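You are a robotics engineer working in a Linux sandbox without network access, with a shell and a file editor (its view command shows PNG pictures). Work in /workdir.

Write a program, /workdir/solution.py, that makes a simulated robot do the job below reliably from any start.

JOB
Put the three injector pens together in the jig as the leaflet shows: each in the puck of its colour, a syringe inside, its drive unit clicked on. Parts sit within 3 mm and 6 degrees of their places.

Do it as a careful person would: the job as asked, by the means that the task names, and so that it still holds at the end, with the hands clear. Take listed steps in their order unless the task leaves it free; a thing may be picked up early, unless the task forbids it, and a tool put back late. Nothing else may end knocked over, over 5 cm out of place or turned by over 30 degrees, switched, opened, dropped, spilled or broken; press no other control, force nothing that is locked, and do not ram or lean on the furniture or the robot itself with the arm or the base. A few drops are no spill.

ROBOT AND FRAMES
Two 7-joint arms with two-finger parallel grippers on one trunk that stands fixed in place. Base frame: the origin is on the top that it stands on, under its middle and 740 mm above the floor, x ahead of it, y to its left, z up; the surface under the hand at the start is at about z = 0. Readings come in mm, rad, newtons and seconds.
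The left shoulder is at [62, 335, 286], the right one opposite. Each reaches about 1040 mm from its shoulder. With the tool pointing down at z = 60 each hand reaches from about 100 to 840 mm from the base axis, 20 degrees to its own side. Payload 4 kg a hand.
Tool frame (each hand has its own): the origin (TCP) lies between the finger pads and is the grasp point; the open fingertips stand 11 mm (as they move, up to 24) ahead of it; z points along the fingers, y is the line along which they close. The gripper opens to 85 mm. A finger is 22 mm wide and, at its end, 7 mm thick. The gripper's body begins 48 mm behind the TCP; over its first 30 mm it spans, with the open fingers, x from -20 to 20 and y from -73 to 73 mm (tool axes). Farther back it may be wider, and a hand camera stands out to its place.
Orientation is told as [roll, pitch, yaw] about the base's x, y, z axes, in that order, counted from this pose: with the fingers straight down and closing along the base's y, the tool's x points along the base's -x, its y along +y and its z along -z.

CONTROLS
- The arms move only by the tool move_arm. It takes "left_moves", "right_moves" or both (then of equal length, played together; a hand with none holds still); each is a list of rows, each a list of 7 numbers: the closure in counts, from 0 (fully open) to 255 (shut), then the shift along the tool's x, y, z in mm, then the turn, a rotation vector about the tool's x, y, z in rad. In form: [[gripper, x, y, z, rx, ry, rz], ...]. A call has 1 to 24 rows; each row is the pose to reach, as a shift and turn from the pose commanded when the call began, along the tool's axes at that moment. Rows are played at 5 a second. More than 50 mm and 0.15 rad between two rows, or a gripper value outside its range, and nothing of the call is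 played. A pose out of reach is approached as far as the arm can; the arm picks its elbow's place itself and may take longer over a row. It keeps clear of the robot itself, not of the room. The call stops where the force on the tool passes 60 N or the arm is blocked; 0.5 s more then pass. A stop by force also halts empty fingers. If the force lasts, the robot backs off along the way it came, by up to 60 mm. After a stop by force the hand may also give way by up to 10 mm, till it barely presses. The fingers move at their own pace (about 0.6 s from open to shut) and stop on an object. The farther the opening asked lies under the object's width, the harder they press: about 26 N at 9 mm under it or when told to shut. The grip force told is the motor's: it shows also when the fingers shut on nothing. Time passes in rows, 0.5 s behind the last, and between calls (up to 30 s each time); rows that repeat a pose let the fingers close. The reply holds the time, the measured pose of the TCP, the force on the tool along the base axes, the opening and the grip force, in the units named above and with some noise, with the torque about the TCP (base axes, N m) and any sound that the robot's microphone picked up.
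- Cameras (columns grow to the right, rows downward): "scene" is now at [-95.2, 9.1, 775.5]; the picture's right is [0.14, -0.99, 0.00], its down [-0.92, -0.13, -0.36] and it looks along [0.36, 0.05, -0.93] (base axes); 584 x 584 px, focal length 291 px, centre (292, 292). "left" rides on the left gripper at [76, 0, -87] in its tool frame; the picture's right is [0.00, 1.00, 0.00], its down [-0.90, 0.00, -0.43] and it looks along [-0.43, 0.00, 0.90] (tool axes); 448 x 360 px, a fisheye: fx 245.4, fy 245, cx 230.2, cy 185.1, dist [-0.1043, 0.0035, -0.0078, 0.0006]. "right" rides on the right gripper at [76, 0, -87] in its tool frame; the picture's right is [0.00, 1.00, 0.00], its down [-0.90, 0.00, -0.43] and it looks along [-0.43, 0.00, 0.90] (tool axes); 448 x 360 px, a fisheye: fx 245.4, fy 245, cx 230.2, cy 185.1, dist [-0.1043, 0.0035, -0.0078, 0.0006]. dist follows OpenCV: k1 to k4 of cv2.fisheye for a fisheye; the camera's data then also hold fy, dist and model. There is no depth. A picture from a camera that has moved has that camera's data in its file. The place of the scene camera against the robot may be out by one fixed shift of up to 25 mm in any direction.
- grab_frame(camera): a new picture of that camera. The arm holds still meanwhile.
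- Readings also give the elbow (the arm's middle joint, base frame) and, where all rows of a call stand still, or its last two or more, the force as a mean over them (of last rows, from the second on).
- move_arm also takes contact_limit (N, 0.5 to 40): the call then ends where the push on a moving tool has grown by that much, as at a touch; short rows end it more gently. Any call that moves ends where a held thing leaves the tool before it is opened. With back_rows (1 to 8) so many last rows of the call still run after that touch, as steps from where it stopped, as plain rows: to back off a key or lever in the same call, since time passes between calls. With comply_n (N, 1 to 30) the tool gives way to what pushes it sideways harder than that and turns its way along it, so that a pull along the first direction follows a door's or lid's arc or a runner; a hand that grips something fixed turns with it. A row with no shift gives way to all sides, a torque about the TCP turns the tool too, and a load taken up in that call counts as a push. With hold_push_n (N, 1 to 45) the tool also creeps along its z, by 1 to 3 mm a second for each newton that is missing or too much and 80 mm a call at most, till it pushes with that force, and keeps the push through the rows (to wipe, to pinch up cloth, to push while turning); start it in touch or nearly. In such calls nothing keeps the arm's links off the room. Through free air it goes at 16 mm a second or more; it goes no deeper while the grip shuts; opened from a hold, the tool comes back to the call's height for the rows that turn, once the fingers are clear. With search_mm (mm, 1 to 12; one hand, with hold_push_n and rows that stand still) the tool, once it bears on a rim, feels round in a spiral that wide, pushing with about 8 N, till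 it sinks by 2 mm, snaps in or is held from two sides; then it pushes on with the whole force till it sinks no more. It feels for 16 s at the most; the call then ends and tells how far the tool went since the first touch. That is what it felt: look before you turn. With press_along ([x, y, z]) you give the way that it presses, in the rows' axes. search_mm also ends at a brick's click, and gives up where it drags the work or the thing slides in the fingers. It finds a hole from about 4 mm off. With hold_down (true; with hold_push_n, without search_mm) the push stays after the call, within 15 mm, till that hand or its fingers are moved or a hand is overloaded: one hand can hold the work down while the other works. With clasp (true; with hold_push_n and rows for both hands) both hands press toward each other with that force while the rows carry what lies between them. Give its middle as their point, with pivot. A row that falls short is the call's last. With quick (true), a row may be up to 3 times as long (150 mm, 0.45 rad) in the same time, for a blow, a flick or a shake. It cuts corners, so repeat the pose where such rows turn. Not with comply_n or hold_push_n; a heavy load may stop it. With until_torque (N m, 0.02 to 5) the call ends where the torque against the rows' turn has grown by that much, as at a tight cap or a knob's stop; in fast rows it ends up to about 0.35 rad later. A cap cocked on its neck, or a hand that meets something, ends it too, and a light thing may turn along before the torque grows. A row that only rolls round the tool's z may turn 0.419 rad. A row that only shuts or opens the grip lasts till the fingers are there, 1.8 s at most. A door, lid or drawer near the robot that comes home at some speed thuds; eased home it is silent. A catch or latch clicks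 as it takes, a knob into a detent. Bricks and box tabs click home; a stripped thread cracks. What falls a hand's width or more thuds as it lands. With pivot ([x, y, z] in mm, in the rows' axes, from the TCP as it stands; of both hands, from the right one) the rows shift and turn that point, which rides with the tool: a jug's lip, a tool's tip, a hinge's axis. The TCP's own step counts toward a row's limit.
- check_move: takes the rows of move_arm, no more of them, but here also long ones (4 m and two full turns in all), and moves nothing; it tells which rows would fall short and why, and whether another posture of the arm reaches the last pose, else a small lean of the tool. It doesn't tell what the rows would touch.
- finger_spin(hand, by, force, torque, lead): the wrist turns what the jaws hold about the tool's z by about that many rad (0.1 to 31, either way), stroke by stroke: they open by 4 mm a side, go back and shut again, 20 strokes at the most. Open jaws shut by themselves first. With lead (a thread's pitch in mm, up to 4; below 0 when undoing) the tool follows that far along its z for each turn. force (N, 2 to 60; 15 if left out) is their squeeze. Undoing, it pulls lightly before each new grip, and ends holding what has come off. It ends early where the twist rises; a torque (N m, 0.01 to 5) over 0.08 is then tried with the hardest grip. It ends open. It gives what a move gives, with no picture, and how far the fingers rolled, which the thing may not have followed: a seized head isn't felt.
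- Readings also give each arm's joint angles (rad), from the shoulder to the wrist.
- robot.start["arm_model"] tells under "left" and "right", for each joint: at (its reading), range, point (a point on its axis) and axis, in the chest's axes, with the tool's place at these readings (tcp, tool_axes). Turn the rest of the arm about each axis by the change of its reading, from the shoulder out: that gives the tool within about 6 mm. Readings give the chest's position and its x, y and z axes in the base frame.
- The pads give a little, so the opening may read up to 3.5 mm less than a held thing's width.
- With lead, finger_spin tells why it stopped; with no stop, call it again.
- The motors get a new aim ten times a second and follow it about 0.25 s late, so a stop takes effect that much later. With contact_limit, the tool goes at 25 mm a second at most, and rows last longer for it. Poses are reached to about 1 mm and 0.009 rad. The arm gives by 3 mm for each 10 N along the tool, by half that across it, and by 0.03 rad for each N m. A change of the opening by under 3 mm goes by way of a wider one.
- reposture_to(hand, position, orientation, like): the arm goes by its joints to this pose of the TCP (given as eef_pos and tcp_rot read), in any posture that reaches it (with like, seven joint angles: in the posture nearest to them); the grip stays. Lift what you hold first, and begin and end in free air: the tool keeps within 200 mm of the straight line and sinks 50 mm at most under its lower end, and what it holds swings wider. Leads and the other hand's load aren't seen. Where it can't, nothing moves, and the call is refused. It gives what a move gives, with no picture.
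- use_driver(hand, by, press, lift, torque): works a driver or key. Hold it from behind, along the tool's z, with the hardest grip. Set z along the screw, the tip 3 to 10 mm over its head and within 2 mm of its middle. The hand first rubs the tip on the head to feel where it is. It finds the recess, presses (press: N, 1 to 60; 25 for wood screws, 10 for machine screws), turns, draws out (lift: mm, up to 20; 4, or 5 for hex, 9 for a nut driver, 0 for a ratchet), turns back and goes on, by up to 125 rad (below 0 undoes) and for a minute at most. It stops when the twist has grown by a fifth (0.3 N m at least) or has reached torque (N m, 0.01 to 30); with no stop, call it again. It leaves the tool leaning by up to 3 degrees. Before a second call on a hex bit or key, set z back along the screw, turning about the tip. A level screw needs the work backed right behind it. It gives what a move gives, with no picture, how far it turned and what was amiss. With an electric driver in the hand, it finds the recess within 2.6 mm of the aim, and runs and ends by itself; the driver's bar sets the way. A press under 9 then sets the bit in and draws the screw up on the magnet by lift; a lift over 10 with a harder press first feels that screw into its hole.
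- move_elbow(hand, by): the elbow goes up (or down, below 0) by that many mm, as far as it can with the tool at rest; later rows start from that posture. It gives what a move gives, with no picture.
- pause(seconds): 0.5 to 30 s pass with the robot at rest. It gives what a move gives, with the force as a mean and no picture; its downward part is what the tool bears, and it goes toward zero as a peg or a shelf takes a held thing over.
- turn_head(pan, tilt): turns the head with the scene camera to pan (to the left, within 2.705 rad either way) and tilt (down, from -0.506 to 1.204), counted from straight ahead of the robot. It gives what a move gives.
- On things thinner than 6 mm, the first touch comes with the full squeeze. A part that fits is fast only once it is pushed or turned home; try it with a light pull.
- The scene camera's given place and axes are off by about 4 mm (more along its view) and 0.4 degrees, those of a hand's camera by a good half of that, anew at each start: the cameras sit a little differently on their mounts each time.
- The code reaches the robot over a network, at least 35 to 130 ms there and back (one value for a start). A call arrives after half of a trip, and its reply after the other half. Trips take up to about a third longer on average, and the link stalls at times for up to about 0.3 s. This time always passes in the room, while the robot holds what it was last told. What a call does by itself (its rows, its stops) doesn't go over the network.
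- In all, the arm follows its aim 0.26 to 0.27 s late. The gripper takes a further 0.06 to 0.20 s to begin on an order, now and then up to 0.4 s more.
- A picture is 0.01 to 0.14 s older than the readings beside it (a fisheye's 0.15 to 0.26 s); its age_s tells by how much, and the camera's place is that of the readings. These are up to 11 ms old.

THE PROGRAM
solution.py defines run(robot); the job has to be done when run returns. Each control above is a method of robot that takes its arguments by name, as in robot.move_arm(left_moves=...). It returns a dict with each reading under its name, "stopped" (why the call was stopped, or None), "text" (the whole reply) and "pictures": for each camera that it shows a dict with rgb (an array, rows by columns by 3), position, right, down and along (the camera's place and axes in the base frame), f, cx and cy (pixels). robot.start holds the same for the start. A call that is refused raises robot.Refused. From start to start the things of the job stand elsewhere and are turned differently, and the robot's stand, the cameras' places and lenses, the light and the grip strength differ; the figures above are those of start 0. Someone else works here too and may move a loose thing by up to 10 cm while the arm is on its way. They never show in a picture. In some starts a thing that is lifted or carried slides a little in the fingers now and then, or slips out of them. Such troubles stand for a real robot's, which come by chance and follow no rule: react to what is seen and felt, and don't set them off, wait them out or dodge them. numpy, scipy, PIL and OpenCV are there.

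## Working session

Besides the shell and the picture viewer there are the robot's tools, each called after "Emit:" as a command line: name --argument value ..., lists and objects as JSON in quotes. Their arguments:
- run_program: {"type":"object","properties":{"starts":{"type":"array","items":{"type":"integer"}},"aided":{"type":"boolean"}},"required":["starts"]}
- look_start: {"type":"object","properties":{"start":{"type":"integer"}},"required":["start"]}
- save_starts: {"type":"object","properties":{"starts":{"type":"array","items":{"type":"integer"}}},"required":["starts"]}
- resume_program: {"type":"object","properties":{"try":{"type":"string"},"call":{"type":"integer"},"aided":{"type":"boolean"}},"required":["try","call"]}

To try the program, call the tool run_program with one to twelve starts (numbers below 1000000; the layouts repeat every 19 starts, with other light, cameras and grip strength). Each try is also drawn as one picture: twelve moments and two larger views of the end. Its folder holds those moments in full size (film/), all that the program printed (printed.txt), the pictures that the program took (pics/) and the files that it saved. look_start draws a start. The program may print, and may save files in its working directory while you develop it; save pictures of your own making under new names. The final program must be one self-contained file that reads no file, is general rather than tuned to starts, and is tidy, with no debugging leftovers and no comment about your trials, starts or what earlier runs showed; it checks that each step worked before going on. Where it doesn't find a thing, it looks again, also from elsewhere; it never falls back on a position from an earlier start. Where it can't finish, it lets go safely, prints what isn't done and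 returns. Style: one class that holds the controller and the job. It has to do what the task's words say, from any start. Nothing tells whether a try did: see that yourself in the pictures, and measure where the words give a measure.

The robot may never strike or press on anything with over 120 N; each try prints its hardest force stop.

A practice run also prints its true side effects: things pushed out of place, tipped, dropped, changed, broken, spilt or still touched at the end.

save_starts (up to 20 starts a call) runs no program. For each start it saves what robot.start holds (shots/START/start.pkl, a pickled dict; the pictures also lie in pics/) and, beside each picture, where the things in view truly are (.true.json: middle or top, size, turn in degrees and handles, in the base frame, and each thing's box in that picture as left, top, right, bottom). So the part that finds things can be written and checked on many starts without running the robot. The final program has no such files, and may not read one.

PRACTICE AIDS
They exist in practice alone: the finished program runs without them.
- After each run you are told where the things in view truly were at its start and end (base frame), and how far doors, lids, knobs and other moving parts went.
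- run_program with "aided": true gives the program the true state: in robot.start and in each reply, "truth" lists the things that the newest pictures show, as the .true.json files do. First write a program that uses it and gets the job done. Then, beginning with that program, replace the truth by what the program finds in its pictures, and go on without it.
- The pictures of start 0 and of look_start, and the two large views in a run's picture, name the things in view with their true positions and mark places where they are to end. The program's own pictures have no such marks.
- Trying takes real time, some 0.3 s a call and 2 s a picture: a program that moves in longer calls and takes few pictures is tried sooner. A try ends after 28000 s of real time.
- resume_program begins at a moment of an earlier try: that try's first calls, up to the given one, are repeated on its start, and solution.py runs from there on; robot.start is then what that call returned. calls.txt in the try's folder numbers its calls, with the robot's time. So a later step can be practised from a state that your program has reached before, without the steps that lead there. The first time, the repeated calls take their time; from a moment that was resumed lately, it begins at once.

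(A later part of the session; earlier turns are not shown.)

```bash
cd /workdir && cat src/p2* src/p3*
```

```text
class PenAssembler:
    """The controller and the job. One hand works at a time; the other waits at the side.

    A step that goes wrong raises RuntimeError.
    """

    def __init__(self, robot):
        self.robot, self.state = robot, robot.start
        self.random = np.random.default_rng(0)
        self.hand, self.gap = "left", 85.0
        self.aimed = self.pose()  # the pose that the working hand was last told
        self.mount = {}  # per hand: how its camera truly sits
        self.views = []  # what was seen in and since the last survey
        self.first_views = []  # the first survey's views, without the parts
        self.wall = 560.0  # how far ahead the arms may go; cautious until the wall is found
        self.leaflet, self.slabs, self.holders = None, [], []
        self.pucks = {}
        self.loose = []  # parts that are still to be fitted
        self.fitted = {}  # (kind, colour of the pen): part
        self.clicked = set()  # the colours of the pens whose drive unit has clicked on
        self.pen = None  # the colour of the pen in work
        self.held = None  # the part in the hand, in the tool frame
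        self.unsure = False  # whether a mishap has left the state of the table unknown
        self.unease = dict.fromkeys(SIDE, 0.0)  # grows as a hand fails, and makes plans vary
        self.shunned = []  # places of the wrist that could not be reached

    # ------------------------------------------------------------------ moving

    def reading(self, name):
        return np.array(self.state[f"{self.hand}_{name}"], float)

    def pose(self):
        return self.reading("eef_pos"), Rotation.from_euler("xyz", self.reading("tcp_rot")).as_matrix() @ DOWN

    def take_reply(self, reply):
        """Keep the readings of a call that moved the arm, and count on from where it now is."""
        self.state = reply
        self.aimed = self.pose()
        snapped = any(line.startswith("heard") and "snap" in line for line in reply["text"].splitlines())
        if snapped and self.held and self.held.kind == "drive":
            self.clicked.add(self.held.colour)

    def play(self, poses, rest=0, **feel):
        """Move the hand through the poses, one a row. Tells whether a touch ended the move."""
        poses = list(poses) + [poses[-1]] * rest
        counts = np.interp(self.gap, [0, 35.5, 52.6, 85], [255, 150, 100, 0])
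        for first in range(0, len(poses), 20):
            (origin, basis), batch = self.aimed, poses[first:first + 20]
            rows = np.array([[counts, *(place - origin) @ basis, *rotvec(basis.T @ axes)] for place, axes in batch])
            self.take_reply(self.robot.move_arm(**{f"{self.hand}_moves": rows.tolist()}, **feel))
            stopped = self.state["stopped"]
            if stopped and "left the tool" in stopped:
                raise RuntimeError(stopped)
            if feel and (stopped or "hold_push_n" in feel):
                return True
            (place, axes), (goal, goal_axes) = self.pose(), batch[-1]
            slip, twist = place - goal, rotvec(axes @ goal_axes.T)
            if stopped or norm(slip) > 12 or norm(twist) > 0.1:
                self.shunned.append(poses[-1][0] - WRIST * poses[-1][1][:, 2])
                raise RuntimeError(stopped or "the arm fell short of its aim")
            if norm(slip) < 3 and norm(twist) < 0.03:
                self.aimed = goal + 0.3 * slip, turn(0.3 * twist) @ goal_axes
        return False

    def line(self, place, axes=None, step=25.0, rest=0, **feel):
        """Move straight to a pose. Tells whether a touch ended the move."""
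        origin, basis = self.aimed
        twist = np.zeros(3) if axes is None else rotvec(axes @ basis.T)
        count = int(np.ceil(max(norm(place - origin) / step, norm(twist) / 0.09, 1)))
        shares = np.arange(1, count + 1) / count
        return self.play([(origin + (place - origin) * t, turn(twist * t) @ basis) for t in shares], rest, **feel)

    def rise(self, height, **options):
        return self.line(self.aimed[0] + UP * height, **options)

    def settle(self, place, axes):
        """Move to a pose nearby, and once or twice more if the hand is not right there."""
        for _ in range(3):
            self.line(place, axes, step=12, rest=1)
            if norm((self.pose()[0] - place) * (1, 1, 0.5)) < 0.7:
                break

    def press(self, force, **feel):
        """Push straight down with that force."""
        self.play([self.aimed], rest=8, hold_push_n=force, press_along=(-self.aimed[1][2]).tolist(), **feel)

    def set_fingers(self, gap):
        self.gap = gap
        self.play([self.aimed], rest=2)

    def polar(self, place, axes, roll):
        """A pose as the wrist's bearing and distance from the shoulder, the tool's yaw and its lean.

        Of the yaws that differ by full turns, the one that goes with this wrist roll is given.
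        """
        reach = place - WRIST * axes[:, 2] - SHOULDER[self.hand]
        lean = swing(-UP, axes[:, 2])
        about = bearing(reach) + np.pi - SIDE[self.hand] * roll
        yaw = about + (bearing(turn(-lean) @ -axes[:, 0]) - about + np.pi) % (2 * np.pi) - np.pi
        return np.array([bearing(reach), norm(reach[:2]), yaw, *lean[:2]])

    def arc(self, place, axes, spheres, lift, pull, righting):
        """A way round the shoulder, above the things on the table, from over the hand to over a pose.

        It is that much higher than need be, and in its middle that much nearer to the robot and more erect.
        """
        origin, basis = self.aimed
        start = self.polar(origin, basis, self.reading("joint angles")[6])
        azimuth, radius, yaw, *lean = np.linspace(start, self.polar(place, axes, joints(self.hand, place, axes)[0][6]), 25).T
        hump = np.minimum(3 - abs(np.linspace(-3, 3, 25)), 2)[:, None] / 2
        turns = turn(np.c_[(*lean, 0 * yaw)] * (1 - righting * hump)) @ tool(yaw)
        places = SHOULDER[self.hand] + radius[:, None] * level(azimuth) + WRIST * turns[..., 2] - pull * hump * X
        height = 118 + lift - (turns[:, 2] @ spheres[:, :3].T - spheres[:, 3]).min()
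        places[:, 2] = np.linspace(max(origin[2], height), max(place[2], height), 25)
        return places, turns

    def best_arc(self, place, axes):
        """The arc to a pose that leaves the most room in the arm and around the hand for the least detour."""
        spheres, best = self.spheres(), Record(cost=np.inf)
        for lift, pull, righting in product((0, 25, 55, 100, 160), (0, 60, 130, 220, -60), (0, 0.8)):
            cost = lift / 100 + abs(pull) / 100 + righting + self.unease[self.hand] * self.random.random()
            if cost < best.cost:
                places, turns = self.arc(place, axes, spheres, lift, pull, righting)
                clear = np.minimum(self.clearance(places, turns, spheres), 10 - self.overreach(places, turns, spheres))
                margins = np.array([clear / 14, joints(self.hand, places, turns)[1] / 0.4])
                cost += 5 * (np.maximum(1 - margins, 0) ** 2).sum()
                if cost < best.cost:
                    best = Record(cost=cost, places=places, turns=turns, margins=margins)
        if (best.margins.min(1) < np.minimum(best.margins[:, 0], 0) - 0.3).any():
            self.shunned.append(place - WRIST * axes[:, 2])
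            raise RuntimeError("no free way for the arm")
        return best.places, best.turns

    def travel(self, place, axes):
        """Go to a pose: straight up, along an arc, and straight down."""
        (origin, basis), (places, turns) = self.aimed, self.best_arc(place, axes)
        path = paced([origin, places[0]], [basis, basis]) + paced(places, turns) + paced([places[-1], place], [axes, axes])
        self.play(path or [(place, axes)], rest=1)
        if 0.6 < abs(self.reading("joint angles")[2]) < 1.4:
            self.take_reply(self.robot.move_elbow(hand=self.hand, by=200))
            self.line(place, axes, rest=1)

    def station(self, x, y, z, yaw):
        side = SIDE[self.hand]
        return np.array([x, y * side, z], float), tool(yaw * side)

    def unfold(self):
        """Lift the hand high, draw it in, and take it to its own side with the elbow up."""
        self.rise(380 - self.aimed[0][2])
        self.line((SHOULDER[self.hand] + 350 * level(bearing(self.aimed[0] - SHOULDER[self.hand]))) * (1, 1, 0) + 380 * UP, step=30)
        place, axes = self.station(400, 560, 380, 3.7 - 1.5 * np.sign(self.reading("joint angles")[6]))
        self.take_reply(self.robot.reposture_to(
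            hand=self.hand, position=place.tolist(), like=joints(self.hand, place, axes)[0].tolist(),
            orientation=Rotation.from_matrix(axes @ DOWN).as_euler("xyz").tolist()))

    def park(self):
        self.gap = 0.0
        if abs(self.reading("joint angles")[2]) > 1.4:
            self.unfold()
        self.travel(*self.station(*PARK))

    def use(self, hand):
        """Make this hand the working one."""
        if hand != self.hand:
            self.park()
            self.hand = hand
            self.aimed = self.pose()

    # ------------------------------------------------------------------ planning

    def spheres(self):
        """The hand, with what it holds, as spheres in the tool frame."""
        if not self.held:
            return hand_spheres(self.gap)
        part, radius = self.held, RADIUS[self.held.kind]
        along = np.linspace(radius, LENGTH[part.kind] - radius, 7)
        return np.vstack([hand_spheres(2 * radius), np.c_[part.foot + np.outer(along, part.axis), [radius] * 7]])

    def clearance(self, places, axes, spheres, skip=None):
        """The least distance of the spheres from the things around, for each pose of the tool.

        The small spheres of the fingers may come close to a surface from above, where a touch is
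        felt and does no harm, so that height counts many times over for them.
        """
        points = np.float32(places[:, None] + spheres[:, :3] @ np.swapaxes(axes, -1, -2))
        radii, z = spheres[:, 3], points[..., 2]
        gaps = [(-1000.0, z)]  # for each thing: how far beside it, and how far above it
        rods = [(part.foot, part.axis * LENGTH[part.kind], RADIUS[part.kind])
                for part in (*self.pucks.values(), *self.holders, *self.loose, *self.fitted.values())
                if part is not skip]
        rods += [(place * (1, 1, 0), 700 * UP, 60) for place in (0 * UP, *SHOULDER.values())]
        for foot, rod, radius in rods:
            offset, flat = points[..., :2] - np.float32(foot[:2]), np.float32(rod[:2])
            share = np.clip(offset @ flat / (flat @ flat), 0, 1) if norm(flat) > 10 else np.float32(rod[2] > 0)
            top = foot[2] + share * rod[2] + radius * norm(flat) / norm(rod)
            gaps.append((norm(offset - share[..., None] * flat) - radius, z - top))
        for centre, yaw, half, top in self.slabs:
            gaps.append(((abs((points - centre) @ frame(yaw))[..., :2] - half).max(-1), z - top))
        if self.leaflet:
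            gaps.append((self.before_leaflet(points), z - LEAFLET.height))
        distances = [np.hypot(np.maximum(beside, 0), np.maximum(above, 0)) + np.minimum(np.maximum(beside, above), 0)
                     + 13 * (radii <= 4) * np.maximum(above - radii, 0) for beside, above in gaps]
        return (np.min(distances, axis=0) - radii).min(-1)

    def before_leaflet(self, points):
        """How far the points are in front of the leaning leaflet, or beside it."""
        x, y, z = np.moveaxis((points - self.leaflet.foot) @ frame(self.leaflet.yaw, LEAFLET.lean), -1, 0)
        return np.maximum(-x, abs(y) - LEAFLET.half_width)

    def overreach(self, places, axes, spheres):
        """How much too close to the wall the spheres come, for each pose of the tool."""
        return (places[:, :1] + axes[:, 0] @ spheres[:, :3].T + spheres[:, 3]).max(1) - self.wall

    def strain(self, places, axes, gap, skip=None):
        """For each hand, the cost of these poses: little room in the arm or around it, or a failure close by."""
        spheres = hand_spheres(gap)
        clear = np.minimum(self.clearance(places, axes, spheres, skip), -self.overreach(places, axes, spheres))
        failures = sum(norm(places - WRIST * axes[..., 2] - wrist) < 40 for wrist in self.shunned)
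        costs = {}
        for hand in SIDE:
            lifted = places + UP * np.maximum(215 - places[:, 2:], 0)
            room = np.minimum(joints(hand, places, axes)[1], joints(hand, lifted, axes)[1])
            costs[hand] = (3 * np.maximum(1 - room, 0) ** 2 + 8 * np.maximum(1 - clear / 18, 0) ** 2 + 6 * failures
                           + BLOCKED * ((room < 0) | (clear < 1.5 + 2 * self.unease[hand] * self.random.random()))
                           + self.unease[hand] * self.random.random(len(places)))
        return costs

    @staticmethod
    def grip(part, pitch, along, contact, **more):
        """The part in the tool frame: pitched about the closing line, that point of it at `contact`."""
        axis = np.array([np.sin(pitch), 0, -np.cos(pitch)])
        return changed(part, foot=contact - along * axis, axis=axis, holder=None, contact=contact, pitch=pitch, **more)

    def corner_grip(self, part, pitch, along, bite, gap, cost):
        """A grip in which the fingertips' corner reaches past the part's axis by that share of its radius."""
        radius = RADIUS[part.kind]
        inward, tip = np.sign(pitch) * np.array([np.cos(pitch), 0, np.sin(pitch)]), fingertip(min(2 * radius, gap))
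        corner, farthest = np.array([11 * np.sin(2 * pitch), 0, tip]), 11 * abs(inward[0]) + tip * inward[2]
        contact = corner + inward * (farthest - bite * radius - corner @ inward)
        return self.grip(part, pitch, along, contact, width=2 * radius, gap=gap, cost=cost + abs(along - 50) / 10)

    def grips(self, part):
        """Ways to hold the part: deep between the pads or, where the table is in the way, by their corner."""
        width = 2 * RADIUS[part.kind]
        if part.axis[2] > 0.95:
            along, depth, width = (79.3, 7, 2 * FLANGE) if part.kind == "syringe" else (60, 5, width)
            return [self.grip(part, pitch, along, depth * UP, width=width, gap=width + spare, cost=5 * abs(pitch) + 2 * pitch + cost)
                    for pitch in np.radians(np.arange(-45, 46, 15)) for spare, cost in ((20, 0), (9, 2))]
        pitches = np.radians(np.outer((1, -1), (42, 52, 70, 90, 110, 130, 15, 30))).T.ravel()
        deep = [self.grip(part, pitch, 60, 7 * UP, width=width, gap=width + 14, cost=0) for pitch in pitches]
        return deep + [self.corner_grip(part, pitch, along, bite, width + spare, 1 + 8 * (0.88 - bite) + cost)
                       for pitch in pitches[:-4] for along in (50, 62, 36) for bite in (0.88, 0.6)
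                       for spare, cost in ((14, 0), (7, 2))]

    def takes(self, part, grip, skip=None):
        """The tool's poses that grip the part in this way, and their costs for each hand."""
        axes = frame(bearing(part.axis), np.arccos(np.clip(part.axis[2], -1, 1))) @ tool(YAWS, grip.pitch)
        axes = axes[(axes[:, 2, 2] < -0.5) & (abs(axes[:, 2, 1]) < 0.55)]
        if not len(axes):
            return None
        places = part.foot - axes @ grip.foot
        costs = self.strain(places, axes, grip.gap, skip or part)
        return places, axes, {hand: cost + 5 * abs(axes[:, 2, 1]) for hand, cost in costs.items()}

    @staticmethod
    def release_height(grip, goal):
        """The lowest that the foot can go at an upright goal with the fingers above its rim."""
        corners = np.array([[x, 0, fingertip(grip.width)] for x in (-11, 11)])
        return max(goal.place[2], goal.rim + 2 - ((corners - grip.foot) @ grip.axis).min())

    def puts(self, grip, goals, skip=None):
        """The tool's poses that bring the gripped part to one of the goals, and their costs."""
        places, axes, extra = [], [], []
        for goal in goals:
            cost = goal.cost
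            if goal.upright:
                turns = tool(YAWS) @ turn(swing(grip.axis, -UP))
                height = self.release_height(grip, goal)
                places.append([*goal.place[:2], height] - turns @ grip.foot)
            else:
                turns = tool(YAWS, np.clip(grip.pitch - np.copysign(np.pi / 2, grip.pitch), -0.9, 0.9))
                rise = abs(turns[0, 2] @ grip.axis)
                height = rise * LENGTH[grip.kind] / 2 + np.sqrt(1 - rise ** 2) * (RADIUS[grip.kind] + 1)
                places.append(goal.place + UP * height - turns @ middle(grip))
                cost = cost + np.interp(bearing(turns @ grip.axis), YAWS, goal.retake, period=2 * np.pi)
            axes.append(turns)
            unfit = (turns[:, 2, 2] > -0.5) | (height > goal.place[2] + 48)
            extra.append(cost + BLOCKED * unfit + 6 * np.maximum(turns[:, 2, 2] + 0.75, 0))
        places, axes = np.concatenate(places), np.concatenate(axes)
        costs = self.strain(places, axes, grip.gap, skip)
        return places, axes, {hand: cost + np.concatenate(extra) for hand, cost in costs.items()}

    def retake(self, part, place):
        """For each bearing in which the part could lie there, the cost of gripping it so as to set it upright."""
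        costs = []
        for pitch in (0.8, -0.9)[:1 if part.kind == "syringe" else 2]:
            grip = self.corner_grip(part, pitch, 56, 0.6, 2 * RADIUS[part.kind] + 14, 0)
            axes = tool(YAWS + np.pi * (pitch > 0), pitch - np.copysign(np.pi / 2, pitch))
            costs += self.strain(place + UP * (RADIUS[part.kind] + 1) - axes @ middle(grip), axes, grip.gap, part).values()
        return np.minimum(np.min(costs, axis=0), 2 * EASY)

    def plan(self, part, grips, goals=(), limit=BLOCKED):
        """The easiest of these grips that can take the part to one of the goals, or None if all cost too much."""
        best = Record(cost=limit)
        for grip in sorted(grips, key=lambda grip: grip.cost):
            takes = self.takes(part, grip) if grip.cost < best.cost else None
            if not takes or grip.cost + min(cost.min() for cost in takes[2].values()) > best.cost:
                continue
            put_costs = self.puts(grip, goals, part)[2] if goals else dict.fromkeys(SIDE, 0)
            for hand, costs in takes[2].items():
                roll = joints(hand, *takes[:2])[0][:, 6]
                costs = costs + grip.cost + np.min(put_costs[hand]) + 0.1 * abs(roll) + self.unease[hand] + (hand != self.hand)
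                index = costs.argmin()
                if costs[index] < best.cost:
                    best = Record(cost=costs[index], hand=hand, grip=grip, place=takes[0][index], axes=takes[1][index])
        return best if best.cost < limit else None

    def plan_rake(self, part):
        """How to set the fingertips astride a fallen part and draw it to where it can be gripped, or None."""
        radius, length = RADIUS[part.kind], LENGTH[part.kind]
        plan = self.plan(part, [self.corner_grip(part, pitch, length / 2 + along, -0.8, 1.2 * radius, abs(np.cos(pitch)))
                                for pitch in np.radians((90, -90, 65, -65, 115, -115)) for along in (0, 12, -12, 24, -24)])
        if not plan:
            return None
        body = np.c_[plan.grip.foot + np.outer(np.linspace(radius, length - radius, 7), plan.grip.axis), [radius - 1.2] * 7]
        spheres = np.vstack([hand_spheres(plan.grip.gap), body])
        grips = [self.corner_grip(part, pitch, 50, 0.6, 2 * radius + 14, 0) for pitch in np.radians((90, -45, 70, -70))]

        def passable(shift):
            places = plan.place + np.outer((0.25, 0.5, 0.75, 1), shift) + UP
            return self.clearance(places, np.array([plan.axes] * 4), spheres, part).min() > 0

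        def trouble(shift):
            takes = filter(None, (self.takes(changed(part, foot=part.foot + shift), grip, part) for grip in grips))
            return sum(min(12, *map(np.min, take[2].values())) for take in takes) + norm(shift) / 60 + 2 * self.random.random()

        shifts = list(filter(passable, (way * distance for way in level(YAWS[::3]) for distance in (30, 55, 90))))
        if not shifts:
            return None
        plan.shift = min(shifts, key=trouble)
        plan.gain = trouble(0 * UP) - trouble(plan.shift)
        return plan

    def plan_put(self, goals):
        """The easiest pose of the working hand that has the held part at one of the goals, and that goal."""
        places, axes, costs = self.puts(self.held, goals)
        roll = joints(self.hand, places, axes)[0][:, 6]
        index = (costs[self.hand] + 0.2 * abs(roll - self.reading("joint angles")[6])).argmin()
        if costs[self.hand][index] >= BLOCKED:
            raise RuntimeError(f"no way to put the {self.held.kind} down")
        return places[index], axes[index], goals[index // len(YAWS)]

    def free_spots(self, part, upright, count):
        """Goals on the open table, away from the pucks. A part is not laid down again where it lies."""
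        places = TABLE[76:400:6, 56:180:6].reshape(-1, 3)
        axes = np.broadcast_to(np.eye(3), (len(places), 3, 3))
        flat = np.c_[40 * level(YAWS[::3]) + 6 * UP, [5.0] * 12]
        bare = self.clearance(places, axes, flat, part) > 0
        space = self.clearance(places, axes, np.array([[0, 0, 100, 50.0]]), part)
        from_jig = np.min([norm((places - puck.foot)[:, :2]) for puck in self.pucks.values()], axis=0)
        costs = 20 * ~bare + np.maximum(45 - space, 0) / 8 + np.maximum(120 - from_jig, 0) / 10
        costs += (norm(places - (300, 0, 0)) + norm(places - part.foot)) / 300 + sum(self.unease.values()) * self.random.random(len(places))
        costs += 20 * (not upright) * (norm(places - middle(part)) < 70)
        costs -= costs.min()
        goals = []
        for _ in range(count):
            place, cost = places[costs.argmin()], costs.min()
            goals.append(Record(place=place, upright=upright, rim=0, cost=cost, retake=None if upright else self.retake(part, place)))
            costs[norm(places - place) < 90] = np.inf
        return goals

    def viewpoints(self, hand, target, distances):
        """Poses from which that hand's camera sees the target, spread round it, each with its cost."""
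        azimuth, found = bearing(target - SHOULDER[hand]), []
        offsets, extras, pitches = (grid.ravel() for grid in np.meshgrid(np.linspace(-0.6, 0.6, 7), (0, 40, 80), (0, 0.3, -0.3)))
        for distance, about in zip(distances, np.linspace(5.1, 1.2, len(distances))):
            axes = tool(azimuth + SIDE[hand] * (about + offsets), pitches)
            places = target - axes @ LENS - (axes @ GAZE) * (distance + extras[:, None])
            costs = self.strain(places, axes, 0.0)[hand] + abs(offsets) + extras / 30 + 8 * abs(pitches)
            if costs.min() < BLOCKED:
                found.append(Record(pose=(places[costs.argmin()], axes[costs.argmin()]), cost=costs.min()))
        return found
```

```bash
cd /workdir && cat src/p4*
```

```text
    # ------------------------------------------------------------------ seeing

    def look(self):
        """A view from the working hand: colours relative to the table, and where the hand hides it."""
        picture = self.robot.grab_frame(camera=self.hand)["pictures"][self.hand]
        axes = np.array([picture[name] for name in ("right", "down", "along")], float).T
        view = Record(told=(np.array(picture["position"], float), turn(rotvec(axes))), hand=self.pose(),
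                      focal=np.float32([picture["f"], picture["fy"]]),
                      centre=np.float32([picture["cx"], picture["cy"]]),
                      lens=np.float32([*picture["dist"][::-1], 1]))
        self.aim(view, self.mount.get(self.hand, np.zeros(6)))
        rgb = cv2.GaussianBlur(np.float32(picture["rgb"]), (0, 0), 0.6)
        rows, columns = rgb.shape[:2]
        free = cv2.circle(np.zeros((rows, columns), np.float32), (columns // 2, rows // 2), 216, 1, -1)
        place, axes = view.hand
        spheres = hand_spheres(self.reading("finger_gap"))
        spheres = spheres[spheres[:, 2] > -90]
        centres = place + spheres[:, :3] @ axes.T
        sizes = 1.3 * spheres[:, 3] * view.focal[0] / norm(centres - view.place) + 3
        discs = np.int32(project(view, centres)[:, None] + sizes[:, None, None] * level(YAWS[::3])[:, :2])
        links = [discs[(spheres[:, 2] < -15) & (side * spheres[:, 1] > 0)].reshape(-1, 2) for side in (1, -1)]
        for shape in (*discs, *links):
            cv2.fillConvexPoly(free, cv2.convexHull(shape), 0)
        ground = sample(np.dstack([cv2.blur(rgb, (5, 5)), free]), project(view, TABLE[::3, ::3])).reshape(-1, 4)
        ground = ground[(ground[:, 3] > 0.99) & (TABLE[::3, ::3, 0].ravel() < self.wall), :3]
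        if len(ground) < 50:
            ground = rgb[free > 0]
        by_blueness = ground[np.argsort((ground[:, 2] + 8) / (ground[:, 0] + 8))]
        table = np.median(by_blueness[len(ground) // 2:], axis=0)
        view.image = np.dstack([rgb / np.maximum(table, 10), free])
        return view

    def look_from(self, poses):
        views = []
        for pose in poses:
            self.travel(*pose)
            views.append(self.look())
        return views

    def look_round(self, target):
        """Close views of a place from all sides, with the hand that reaches it best."""
        stops = {hand: self.viewpoints(hand, target, (225, 225, 225)) for hand in SIDE}
        self.use(min(SIDE, key=lambda hand: sum(stop.cost - 20 for stop in stops[hand]) + 2 * (hand != self.hand)))
        self.gap = 0.0
        return self.look_from(stop.pose for stop in stops[self.hand]) or [self.look()]

    def look_at_jig(self):
        self.gap = 0.0
        centre = np.mean([puck.foot for puck in self.pucks.values()], axis=0) + UP * LENGTH["puck"]
        return self.look_from(stop.pose for stop in self.viewpoints(self.hand, centre, (250, 215, 290, 215)))

    @staticmethod
    def aim(view, mount):
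        """Correct a view's camera pose by a shift and a turn along its own axes."""
        place, axes = view.told
        view.place, view.axes = place + axes @ mount[:3], axes @ turn(mount[3:])

    @staticmethod
    def without(view, parts, margin=1.5):
        """The view with what these parts cover left out."""
        free = view.image[..., 3].copy()
        for part in parts:
            ring = (RADIUS[part.kind] + margin) * level(YAWS[::3]) @ turn(swing(UP, part.axis)).T
            ends = np.vstack([part.foot + part.axis * along + ring for along in (0, LENGTH[part.kind])])
            cv2.fillConvexPoly(free, cv2.convexHull(np.int32(project(view, ends).round())), 0)
        return changed(view, image=np.dstack([view.image[..., :3], free]))

    @staticmethod
    def nearest(views, point, count=6):
        """The nearest of the views that show this point; all of them if none does."""
        showing = [view for view in views if sample(view.image, project(view, point[None, None]))[0, 0, 3] > 0.99]
        return sorted(showing or views, key=lambda view: norm(view.place - point))[:count]

    @staticmethod
    def score(part, feet, axes, views, reach=0.8):
        """How well the views show the part at each of these poses.

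        The pictures are probed either side of the outline, at `reach` mm and a little farther.
        A sharp edge counts, as do the line's shading and the right material on its inner side.
        """
        model = OUTLINE[part.kind]
        looks = np.float32([LOOK[part.colour if name == "colour" else name] for name in model.materials])
        heights = model.points[:, 2]
        total, weight = np.zeros(len(feet)), np.full(len(feet), 4.0)
        for view in views:
            toward = view.place - feet
            above = (toward * axes).sum(-1, keepdims=True)
            facing = unit(toward - above * axes)
            basis = np.float32(np.stack([facing, np.cross(axes, facing), axes], 1))
            points = np.float32(feet)[:, None] + model.points @ basis
            pixels = project(view, points)
            along = project(view, points + model.tangents @ basis) - pixels
            scale = np.float32(view.focal[0] / norm(toward - axes * LENGTH[part.kind] / 2))[:, None]
            across = unit(along[..., ::-1] * np.float32([-1, 1]))
            near, far = np.maximum(reach * scale, 1), np.maximum(max(reach, 2.2) * scale, 2)
            probes = np.array([sample(view.image, pixels + across * way[..., None]) for way in (-far, -near, near, far)])
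            deep, inner, outer, beyond = tones(probes)
            shown = (probes[..., 3].min(0) > 0.99) & (model.ends * (above - heights) >= 0) & (heights >= HIDDEN[part.holder])
            shown = shown * np.minimum(norm(along) / scale, 1)
            step, wide = norm((probes[1] - probes[2])[..., :3]), norm((probes[0] - probes[3])[..., :3])
            cues = step / (step + 0.4) - 0.6 * wide / (wide + 0.8)
            cues += model.shading[:, 0] * np.tanh(5 * (inner - outer)[..., 0])
            cues += model.shading[:, 1] * np.tanh(4 * (inner + outer - deep - beyond)[..., 0])
            cues += (0.1 + 0.2 * reach) * (likeness(deep, looks) - 0.5 * likeness(beyond, looks))
            total += (shown * cues).sum(1)
            weight += shown.sum(1)
        return total / weight

    def refine(self, part, views, freedom, stiffness=0.0, rounds=10):
        """A copy of the part at the best pose nearby, found by a shrinking random search.

        Each row of `freedom` is one way in which it may differ: a shift of the foot and of the top.
        A holder is fitted along with the part, but does not count toward its score.
        """
        views = self.nearest(views, middle(part))
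        ends = np.concatenate([part.foot, part.foot + part.axis * LENGTH[part.kind]])
        bodies = [part, changed(part, kind=part.holder, holder=None)] if part.holder else [part]

        def poses(steps):
            foot, top = np.split(ends + steps @ freedom, 2, axis=-1)
            axis = unit(top - foot)
            return (foot + top - axis * LENGTH[part.kind]) / 2, axis

        mean, cover = np.zeros(len(freedom)), np.eye(len(freedom))
        for reach in np.geomspace(min(np.abs(freedom).max(), 0.4 * RADIUS[part.kind], 4.0), 0.7, rounds):
            steps = self.random.multivariate_normal(mean, cover, 30 * len(freedom))
            scores = sum(self.score(body, *poses(steps), views, reach) for body in bodies) - stiffness * (steps ** 2).sum(1)
            best = steps[np.argsort(-scores)[:len(steps) // 6]]
            cover = 0.25 * cover + 0.75 * (best - mean).T @ (best - mean) / len(best)
            mean = best.mean(0)
        foot, axis = poses(mean[None])
        return changed(part, foot=foot[0], axis=axis[0], score=self.score(part, foot, axis, views)[0])

    def has_its_colour(self, part, views):
        """Whether the views show the part's coloured stretch, or a standing syringe's flange."""
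        if not part.colour and part.axis[2] < 1:
            return True
        core = part.foot + np.outer(np.linspace(*BAND[part.kind], 12), part.axis)
        look, shares = np.float32(LOOK[part.colour or "flange"]), []
        for view in self.nearest(views, core[6]):
            seen = sample(view.image, project(view, core[None] + 8 * unit(view.place - core[6])))
            shares.append(np.sort(likeness(tones(seen), look) * seen[..., 3])[0, -3])
        return np.percentile(shares, 75) > 0.3

    def banding(self, syringe, views):
        """How much darker and less green the syringe's cap and stopper look than its glass."""
        along = np.arange(2.0, 79.0)
        rubber = (along < 24) | (abs(along - 66.5) < 5.5)
        core = syringe.foot + np.outer(along, syringe.axis)
        seen = np.mean([tones(sample(view.image, project(view, core[None])))[0] for view in self.nearest(views, core[38])], axis=0)
        return (seen[rubber].mean(0) - seen[~rubber].mean(0)) @ (-1, 3, 3)

    def stand(self, part, views):
        """The part fitted as standing upright on, or in, whatever is below it."""
        place = middle(part) * (1, 1, 0)
        place[2] = max([0] + [top for centre, yaw, half, top in self.slabs
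                              if (abs((place - centre) @ frame(yaw))[:2] - half).max() < 4])
        holder = next((holder.kind for holder in (*self.pucks.values(), *self.holders)
                       if holder.kind in HIDDEN and norm(holder.foot - place) < 9), None)
        return self.refine(changed(part, foot=place, axis=UP, holder=holder), views, 3 * SLIDING)

    def fit_freely(self, part, views, spread, stiffness=0.0):
        """The part fitted in all five ways in which it can differ."""
        across = turn(swing(UP, part.axis)).T[:2]
        freedom = np.vstack([np.c_[across, 0 * across], np.c_[0 * across, across], np.tile(part.axis, 2)])
        fitted = self.refine(part, views, spread * freedom, stiffness, rounds=12)
        if part.kind == "syringe":
            fitted.score += 0.25 * np.clip(self.banding(fitted, views) - 0.2, -0.3, 0.2)
        return self.stand(fitted, views) if fitted.axis[2] > 0.99 and fitted.foot[2] < 20 else fitted

    def measure(self, part, views):
        """The part fitted anew to close views, in the ways in which a resting part can differ."""
        if part.axis[2] < 1:
            return self.fit_freely(part, views + self.nearest(self.views, middle(part), 3), 1.5, 0.001)
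        return self.refine(part, views, 3 * SLIDING)

    def measure_held(self, views):
        """Find how the held part now sits in the fingers, in which it may slide and swivel. Tells if it is seen."""
        if not self.holding():
            raise RuntimeError("the fingers are empty")
        views = [changed(view, place=(view.place - view.hand[0]) @ view.hand[1], axes=view.hand[1].T @ view.axes,
                         image=np.dstack([view.image[..., :3], np.ones_like(view.image[..., 3])])) for view in views]
        part = self.held
        slides, swivels = (grid.ravel() for grid in np.meshgrid(np.linspace(-24, 24, 33), np.linspace(-0.6, 0.6, 61)))
        turns = turn(np.outer(swivels, Y))
        feet = part.contact + turns @ (part.foot - part.contact) + slides[:, None] * (turns @ part.axis)
        doubt = abs(slides) / 400 + np.minimum(abs(swivels) * (0.5 if part.firm else 0.1), 0.1)
        index = (self.score(part, feet, turns @ part.axis, views, 1.3) - doubt).argmax()
        steady = part.firm and norm(feet[index] - part.foot) < 3.5
        part = part if steady else changed(part, foot=feet[index], axis=turns[index] @ part.axis, firm=True)
        sideways = np.cross(Y, part.axis)
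        ends = part.foot + np.outer((0, LENGTH[part.kind]), part.axis) - part.contact
        freedom = [np.tile(shift, 2) for shift in (1.5 * part.axis, 0.6 * sideways, 0.4 * Y)]
        freedom += [np.cross(0.015 * spin, ends).ravel() for spin in (Y, sideways)]
        part = self.refine(part, views, np.array(freedom), 0.012 if steady else 0.003)
        if part.score > SEEN / 2:
            self.held = part
        return part.score > SEEN / 2

    def neck_is_open(self, shell, views):
        """Whether a shell's neck shows as a bright ring round a hole, which a syringe's flange covers."""
        top, contrasts = shell.foot + UP * (LENGTH["shell"] + 0.5), []
        for view in sorted(self.nearest(views, top), key=lambda view: -unit(view.place - top)[2])[:3]:
            shell = self.refine(shell, [view], SLIDING, rounds=5)
            rings = shell.foot + UP * (LENGTH["shell"] + 0.5) + np.array([2.0, 3.8, 7.2])[:, None, None] * level(YAWS)
            brightness = tones(sample(view.image, project(view, rings)))[..., 0]
            contrasts.append(np.median(brightness[2]) - brightness[:2].mean())
        return np.median(contrasts) > 0.1
```

```bash
cd /workdir && cat src/p5*
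```

```text
    # ------------------------------------------------------------------ finding

    @staticmethod
    def spread(view, heights, paint):
        """Maps of the table at these heights: what `paint` makes of a view, and whether it shows the place."""
        size, coarse, free = TABLE.shape[1::-1], cv2.resize(TABLE, None, fx=0.25, fy=0.25), view.image[..., 3:]
        layers = np.float32(np.dstack([paint(tones(view.image)), np.ones_like(free)]) * free)
        return np.array([sample(layers, cv2.resize(project(view, coarse + UP * z), size)) for z in heights])

    def merge(self, views, heights, paint):
        """The mean of the views' maps. It fades where few of them show the place."""
        total = sum(self.spread(view, heights, paint) for view in views)
        return total[..., :-1] / (total[..., -1:] + 0.4)

    def change_maps(self, views, heights):
        """How much each place differs from the first survey, with each view held against the one most like it."""
        total = 0
        for view in views:
            before = min(self.first_views, default=changed(view, image=np.ones_like(view.image)),
                         key=lambda other: norm(other.place - view.place) + 100 * norm(other.axes - view.axes).max())
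            now, then = (self.spread(seen, heights, lambda tone: tone) for seen in (view, before))
            total = total + (now - then * np.float32((1, 1, 1, 0))) * (now * then > 0.98)[..., 3:]
        return norm(total[..., :3] * (0.25, 1, 1)) / (total[..., 3] + 0.7)

    def colour_maps(self, views, heights, colour):
        """How much the views agree on finding this colour at each place and height."""
        maps = self.merge(views, heights, lambda tone: likeness(tone, np.float32(LOOK[colour])))
        return [votes[..., 0] * (self.before_leaflet(TABLE + UP * z) > 8) for votes, z in zip(maps, heights)]

    @staticmethod
    def respond(votes, stencil, size, yaw):
        """How a map responds to a stencil, a function of two lengths, at each place."""
        x, y = np.meshgrid(*[np.arange(-size, size + 1, CELL)] * 2)
        return cv2.filter2D(votes, -1, np.float32(stencil(x * np.cos(yaw) + y * np.sin(yaw), y * np.cos(yaw) - x * np.sin(yaw))))

    @staticmethod
    def peaks(maps, count, apart):
        """The strongest separate peaks of a stack of table maps, as (layer, place)."""
        best, layer, found = np.max(maps, 0).ravel(), np.argmax(maps, 0).ravel(), []
        places = TABLE.reshape(-1, 3)
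        for _ in range(count):
            index = best.argmax()
            found.append((layer[index], places[index]))
            best[norm(places - places[index]) < apart] = -np.inf
        return found

    def match(self, votes, stencil, size, yaws):
        """The place and the yaw at which a stencil fits a map best."""
        for _ in range(2):
            layer, place = self.peaks([self.respond(votes, stencil, size, yaw) for yaw in yaws], 1, 0)[0]
            yaw, yaws = yaws[layer], yaws[layer] + np.radians(np.arange(-4, 5))
        return place, yaw

    def find_leaflet(self, views):
        """The leaflet's lower edge: paper behind a line of its width, and none before or beside it."""
        paper = self.merge(views, [0], lambda tone: np.clip((tone[..., 1] - tone[..., 2]) / 0.2, 0, 1) * (tone[..., 0] > -0.1))

        def edge(x, y):
            return (abs(x) < 14) * np.where(abs(y) < LEAFLET.half_width, np.sign(x), -1.0 * (x > 0))

        foot, yaw = self.match(paper[0, ..., 0], edge, 250, np.radians(np.arange(-18, 19, 6)))
        self.leaflet = Record(foot=foot, yaw=yaw)

    def find_wall(self, views):
        """The wall stands behind the leaflet, where the blue mat ends."""
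        blue = self.merge(views, [0], lambda tone: tone[..., 1] - tone[..., 2] < 0.1)[0, ..., 0].sum(0)
        ahead = TABLE[0, 3:-3, 0]
        self.wall = ahead[((blue[:-6] - blue[6:]) * (ahead > self.leaflet.foot[0] + 120)).argmax()] - 20

    def find_boards(self, views):
        """The two dark boards with their holders, and the jig's plate under the pucks."""
        dark = self.merge(views, [BOARD], lambda tone: np.clip((tone[..., 1] - tone[..., 2]) / 0.1, 0, 1) * (tone[..., 0] < -0.2))
        dark = dark[0, ..., 0] * (self.before_leaflet(TABLE) > 0)
        first, _, last = feet = [puck.foot for puck in self.pucks.values()]
        self.slabs, self.holders = [(np.mean(feet, axis=0), bearing(last - first), (136, 40), PLATE)], []
        for half, rows in BOARDS:
            def board(x, y):
                outside = np.maximum(abs(x) - half[0], abs(y) - half[1])
                return (outside < 12) * np.where(outside > -12, -np.sign(outside), 0.2)

            centre, yaw = self.match(dark, board, 145, np.radians(np.arange(0, 180, 6)))
            self.slabs.append((centre, yaw, half, BOARD))
            ways = [[upright(kind, None, centre + frame(yaw) @ (along, way * across, BOARD))
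                     for kind, across in rows.items() for along in (-HOLDER_PITCH, 0, HOLDER_PITCH)] for way in (1, -1)]
            self.holders += max(ways, key=lambda holders: sum(self.refine(holder, views, 2 * SLIDING, rounds=4).score
                                                              for holder in holders if holder.kind in OUTLINE))
            dark[(abs((TABLE - centre) @ frame(yaw))[..., :2] < half).all(-1)] = 0

    def find_pucks(self, views):
        """Rough places of the pucks: the best ring of each colour at the height of their tops."""
        for colour in COLOURS:
            votes = self.colour_maps(views, [RIM["shell"]], colour)[0]
            place, _ = self.match(votes, lambda x, y: abs(np.hypot(x, y) - 17) < 5.5, 25, [0])
            self.pucks[colour] = self.refine(upright("puck", colour, place + UP * PLATE), views, 3 * SLIDING)
            if self.pucks[colour].score < SEEN:
                raise RuntimeError(f"the {colour} puck is not seen")

    def calibrate(self, views):
        """Fit how the working hand's camera truly sits, and the pucks' places, to its views of the jig."""
        top, sightings = UP * LENGTH["puck"], []
        for view in views:
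            for index, puck in enumerate(self.pucks.values()):
                rim = puck.foot + top + 26 * level(YAWS[::3])
                clear = sample(view.image, project(view, rim[None]))[..., 3].mean() > 0.8
                if clear and unit(view.place - puck.foot)[2] > 0.65:
                    seen = self.refine(puck, [view], 3 * SLIDING)
                    if seen.score > SEEN:
                        sightings.append((view, index, project(view, seen.foot + top)))
        if len(sightings) < 6:
            raise RuntimeError("too few clear sights of the pucks")
        usual = np.repeat([2.0, 0.004], 3)

        def misfit(x):
            feet = np.c_[x[6:].reshape(3, 2), [PLATE] * 3]
            for view in views:
                self.aim(view, x[:6] * usual)
            errors = [project(view, feet[index] + top) - pixel for view, index, pixel in sightings]
            return np.concatenate([*errors, 0.12 * x[:6]])

        def slopes(x):
            return np.stack([(misfit(x + step) - misfit(x - step)) / 0.4 for step in 0.2 * np.eye(12)], 1)

        start = np.concatenate([np.zeros(6), *(puck.foot[:2] for puck in self.pucks.values())])
        fit = least_squares(misfit, start, slopes, loss="soft_l1", f_scale=0.2)
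        self.mount[self.hand] = fit.x[:6] * usual
        for view in views:
            self.aim(view, self.mount[self.hand])
        for puck, place in zip(self.pucks.values(), fit.x[6:].reshape(3, 2)):
            puck.foot = np.array([*place, PLATE])

    def best_guess(self, part, along, axes, views):
        """A rough fit of a part that rests on something, with that point of its length where its foot is given."""
        feet = part.foot - axes * along
        lowest = feet[:, 2] + np.minimum(axes[:, 2], 0) * LENGTH[part.kind] - RADIUS[part.kind] * norm(axes[:, :2])
        feet[:, 2] -= lowest - np.clip(lowest, 0, BOARD)
        views = self.nearest(views, part.foot)
        index = self.score(part, feet, axes, views, 0.4 * RADIUS[part.kind]).argmax()
        return self.refine(changed(part, foot=feet[index], axis=axes[index]), views, 4 * np.tile(np.eye(3), 2), rounds=4)

    def best_fits(self, guesses, views, count):
        """Full fits of the best guesses. What lies in the leaflet's face is one of its drawings."""
        def real(part):
            ends = part.foot + np.outer((0, LENGTH[part.kind]), part.axis)
            return self.before_leaflet(ends).min() > RADIUS[part.kind] - 4 and -3 < ends[:, 2].min() < 45

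        guesses = sorted(filter(real, guesses), key=lambda guess: -guess.score)[:count]
        return list(filter(real, (self.fit_freely(guess, views, 2.5) for guess in guesses)))

    def find_coloured(self, kind, colour, views):
        """Fits of a shell or drive unit to the spots of its colour, however it may rest there."""
        heights = (11, 22, 38, 64, 75)
        maps = [cv2.GaussianBlur(votes, (0, 0), 2) for votes in self.colour_maps(views, heights, colour)]
        fallen = np.vstack([unit(level(YAWS) + rise * UP) for rise in (-0.5, -0.2, 0, 0.2, 0.5, 1)])
        guesses = [self.best_guess(upright(kind, colour, place + UP * heights[layer]), np.mean(BAND[kind]), axes, views)
                   for layer, place in self.peaks(maps, 6, 20) for axes in (UP[None], fallen)]
        return self.best_fits(guesses, views, 2)

    def find_fallen_syringes(self, views):
        """Fits of a syringe to streaks of its size that were not there in the first survey."""
        def streak(x, y):
            return (abs(x) < 36) * ((abs(y) < 4) - 0.5 * (abs(abs(y) - 12) < 4))

        def new(part):
            return self.score(part, part.foot[None], part.axis[None], self.nearest(self.first_views, middle(part))) < 0.6 * part.score

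        heights, yaws, maps, guesses = (6, 17), YAWS / 2, [], []
        on_mat = (TABLE[..., 0] < self.wall) & (abs(TABLE[..., 1] - self.slabs[0][0][1]) < MAT)
        for height, change in zip(heights, self.change_maps(views, heights)):
            within = on_mat & (self.before_leaflet(TABLE + UP * height) > 0)
            maps += [self.respond(np.minimum(change, 0.12) * within, streak, 40, yaw) for yaw in yaws]
        for layer, place in self.peaks(maps, 10, 30):
            height, way = heights[layer // len(yaws)], level(yaws[layer % len(yaws)])
            along, rise = (grid.reshape(-1, 1) for grid in np.meshgrid(np.arange(28, 53, 4), np.linspace(-0.3, 0.3, 5)))
            guesses += [self.best_guess(upright("syringe", None, place + UP * height), along, unit(sign * way + rise * UP), views)
                        for sign in (1, -1)]
        return self.best_fits(filter(new, guesses), views, 5)

    def search(self, kind, colour, views):
        """Fits of such a part anywhere in the views, beside the things that are already found."""
        views = [self.without(view, [*self.pucks.values(), *self.fitted.values(), *self.loose]) for view in views]
        return self.find_coloured(kind, colour, views) if colour else self.find_fallen_syringes(views)

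    def lacking(self, kind, colour):
        """How many parts of this kind and colour are neither fitted nor found."""
        return (1 if colour else 3) - sum((part.kind, part.colour) == (kind, colour) for part in (*self.fitted.values(), *self.loose))

    def adopt(self, fits):
        """Take the best of these fits for the parts that are lacking."""
        for part in sorted(fits, key=lambda part: -part.score):
            apart = all(norm(middle(part) - middle(other)) > 12 for other in (*self.fitted.values(), *self.loose))
            if apart and self.lacking(part.kind, part.colour) and self.has_its_colour(part, self.views):
                self.loose.append(part)

    def check_pens(self):
        """See what is in the pucks. Gives the drive units that sit on their pens without having clicked."""
        known, self.fitted, unclicked = self.fitted, {}, []
        for colour, puck in self.pucks.items():
            shell, drive = (self.refine(seated(kind, puck), self.views, SLIDING, 0.002) for kind in ("shell", "drive"))
            capped = drive.score > SEEN and self.has_its_colour(drive, self.views)
            if capped or shell.score > SEEN:
                self.fitted["shell", colour] = seated("shell", puck) if capped else shell
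                if capped or ("syringe", colour) in known or colour == self.pen and not self.neck_is_open(shell, self.views):
                    self.fitted["syringe", colour] = seated("syringe", puck)
            if capped and colour in self.clicked:
                self.fitted["drive", colour] = drive
            elif capped:
                unclicked.append(drive)
        return unclicked

    def find_parts(self, convincing):
        """Find all parts: in the pens, in the holders, where they last were, or else anywhere."""
        guesses = [upright(kind, colour, holder.foot) for kind, colour in SORTS for holder in self.holders
                   if (kind, holder.kind) in (("shell", "cup"), ("syringe", "tube"))]
        fits = self.check_pens() + [self.measure(part, self.views) for part in self.loose]
        fits += [self.stand(guess, self.views) for guess in guesses if self.has_its_colour(guess, self.views)]
        self.loose = []
        self.adopt(part for part in fits if part.score > SURE)
        for sorts in (SORTS[:-1], SORTS[-1:]):
            fits += [part for sort in sorts if self.lacking(*sort) for part in self.search(*sort, self.views)]
            self.adopt(part for part in fits if (part.kind, part.colour) in sorts and convincing(part))

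    def look_closer(self):
        """Look from all round at each part that lies or is hardly seen, and find the parts anew."""
        spots = []

        def examined(part):
            return any(norm(middle(part) - spot) < 45 for spot in spots)

        for _ in range(5):
            self.find_parts(lambda part: part.score > (SEEN if examined(part) else SEEN / 2))
            doubtful = [part for part in self.loose if (part.axis[2] < 1 or part.score < SURE) and not examined(part)]
            if not doubtful:
                break
            spots.append(middle(doubtful[0]))
            self.views += self.look_round(spots[-1])
        self.loose = [part for part in self.loose if part.score > SEEN]

    def survey(self, again=False):
        """Look over the table and find everything.

        The second hand is spared if the first sees all. When looking again, both look, from other places.
        """
        stray = self.random.uniform((-50, 0, -0.4), (0, 50, 0.4)) * again
        self.views = []
        for hand in sorted(SIDE, key=lambda hand: hand != self.hand):
            if self.views and self.first_views and not again:
                self.find_parts(lambda part: part.score > SURE)
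                if not any(self.lacking(*sort) for sort in SORTS):
                    break
            self.use(hand)
            self.gap = 0.0
            views = self.look_from(self.station(x + stray[0], y - np.sign(y) * stray[1], z, yaw + stray[2])
                                   for x, y, z, yaw in SURVEY)
            self.find_leaflet(self.views + views)
            self.find_wall(self.views + views)
            if not self.mount:
                self.find_pucks(views)
            views += self.look_at_jig()
            if hand not in self.mount:
                self.calibrate(views)
            self.views += views
            self.find_boards(self.views)
        self.look_closer()
        self.first_views = self.first_views or [self.without(view, self.loose, 8.0) for view in self.views]
```

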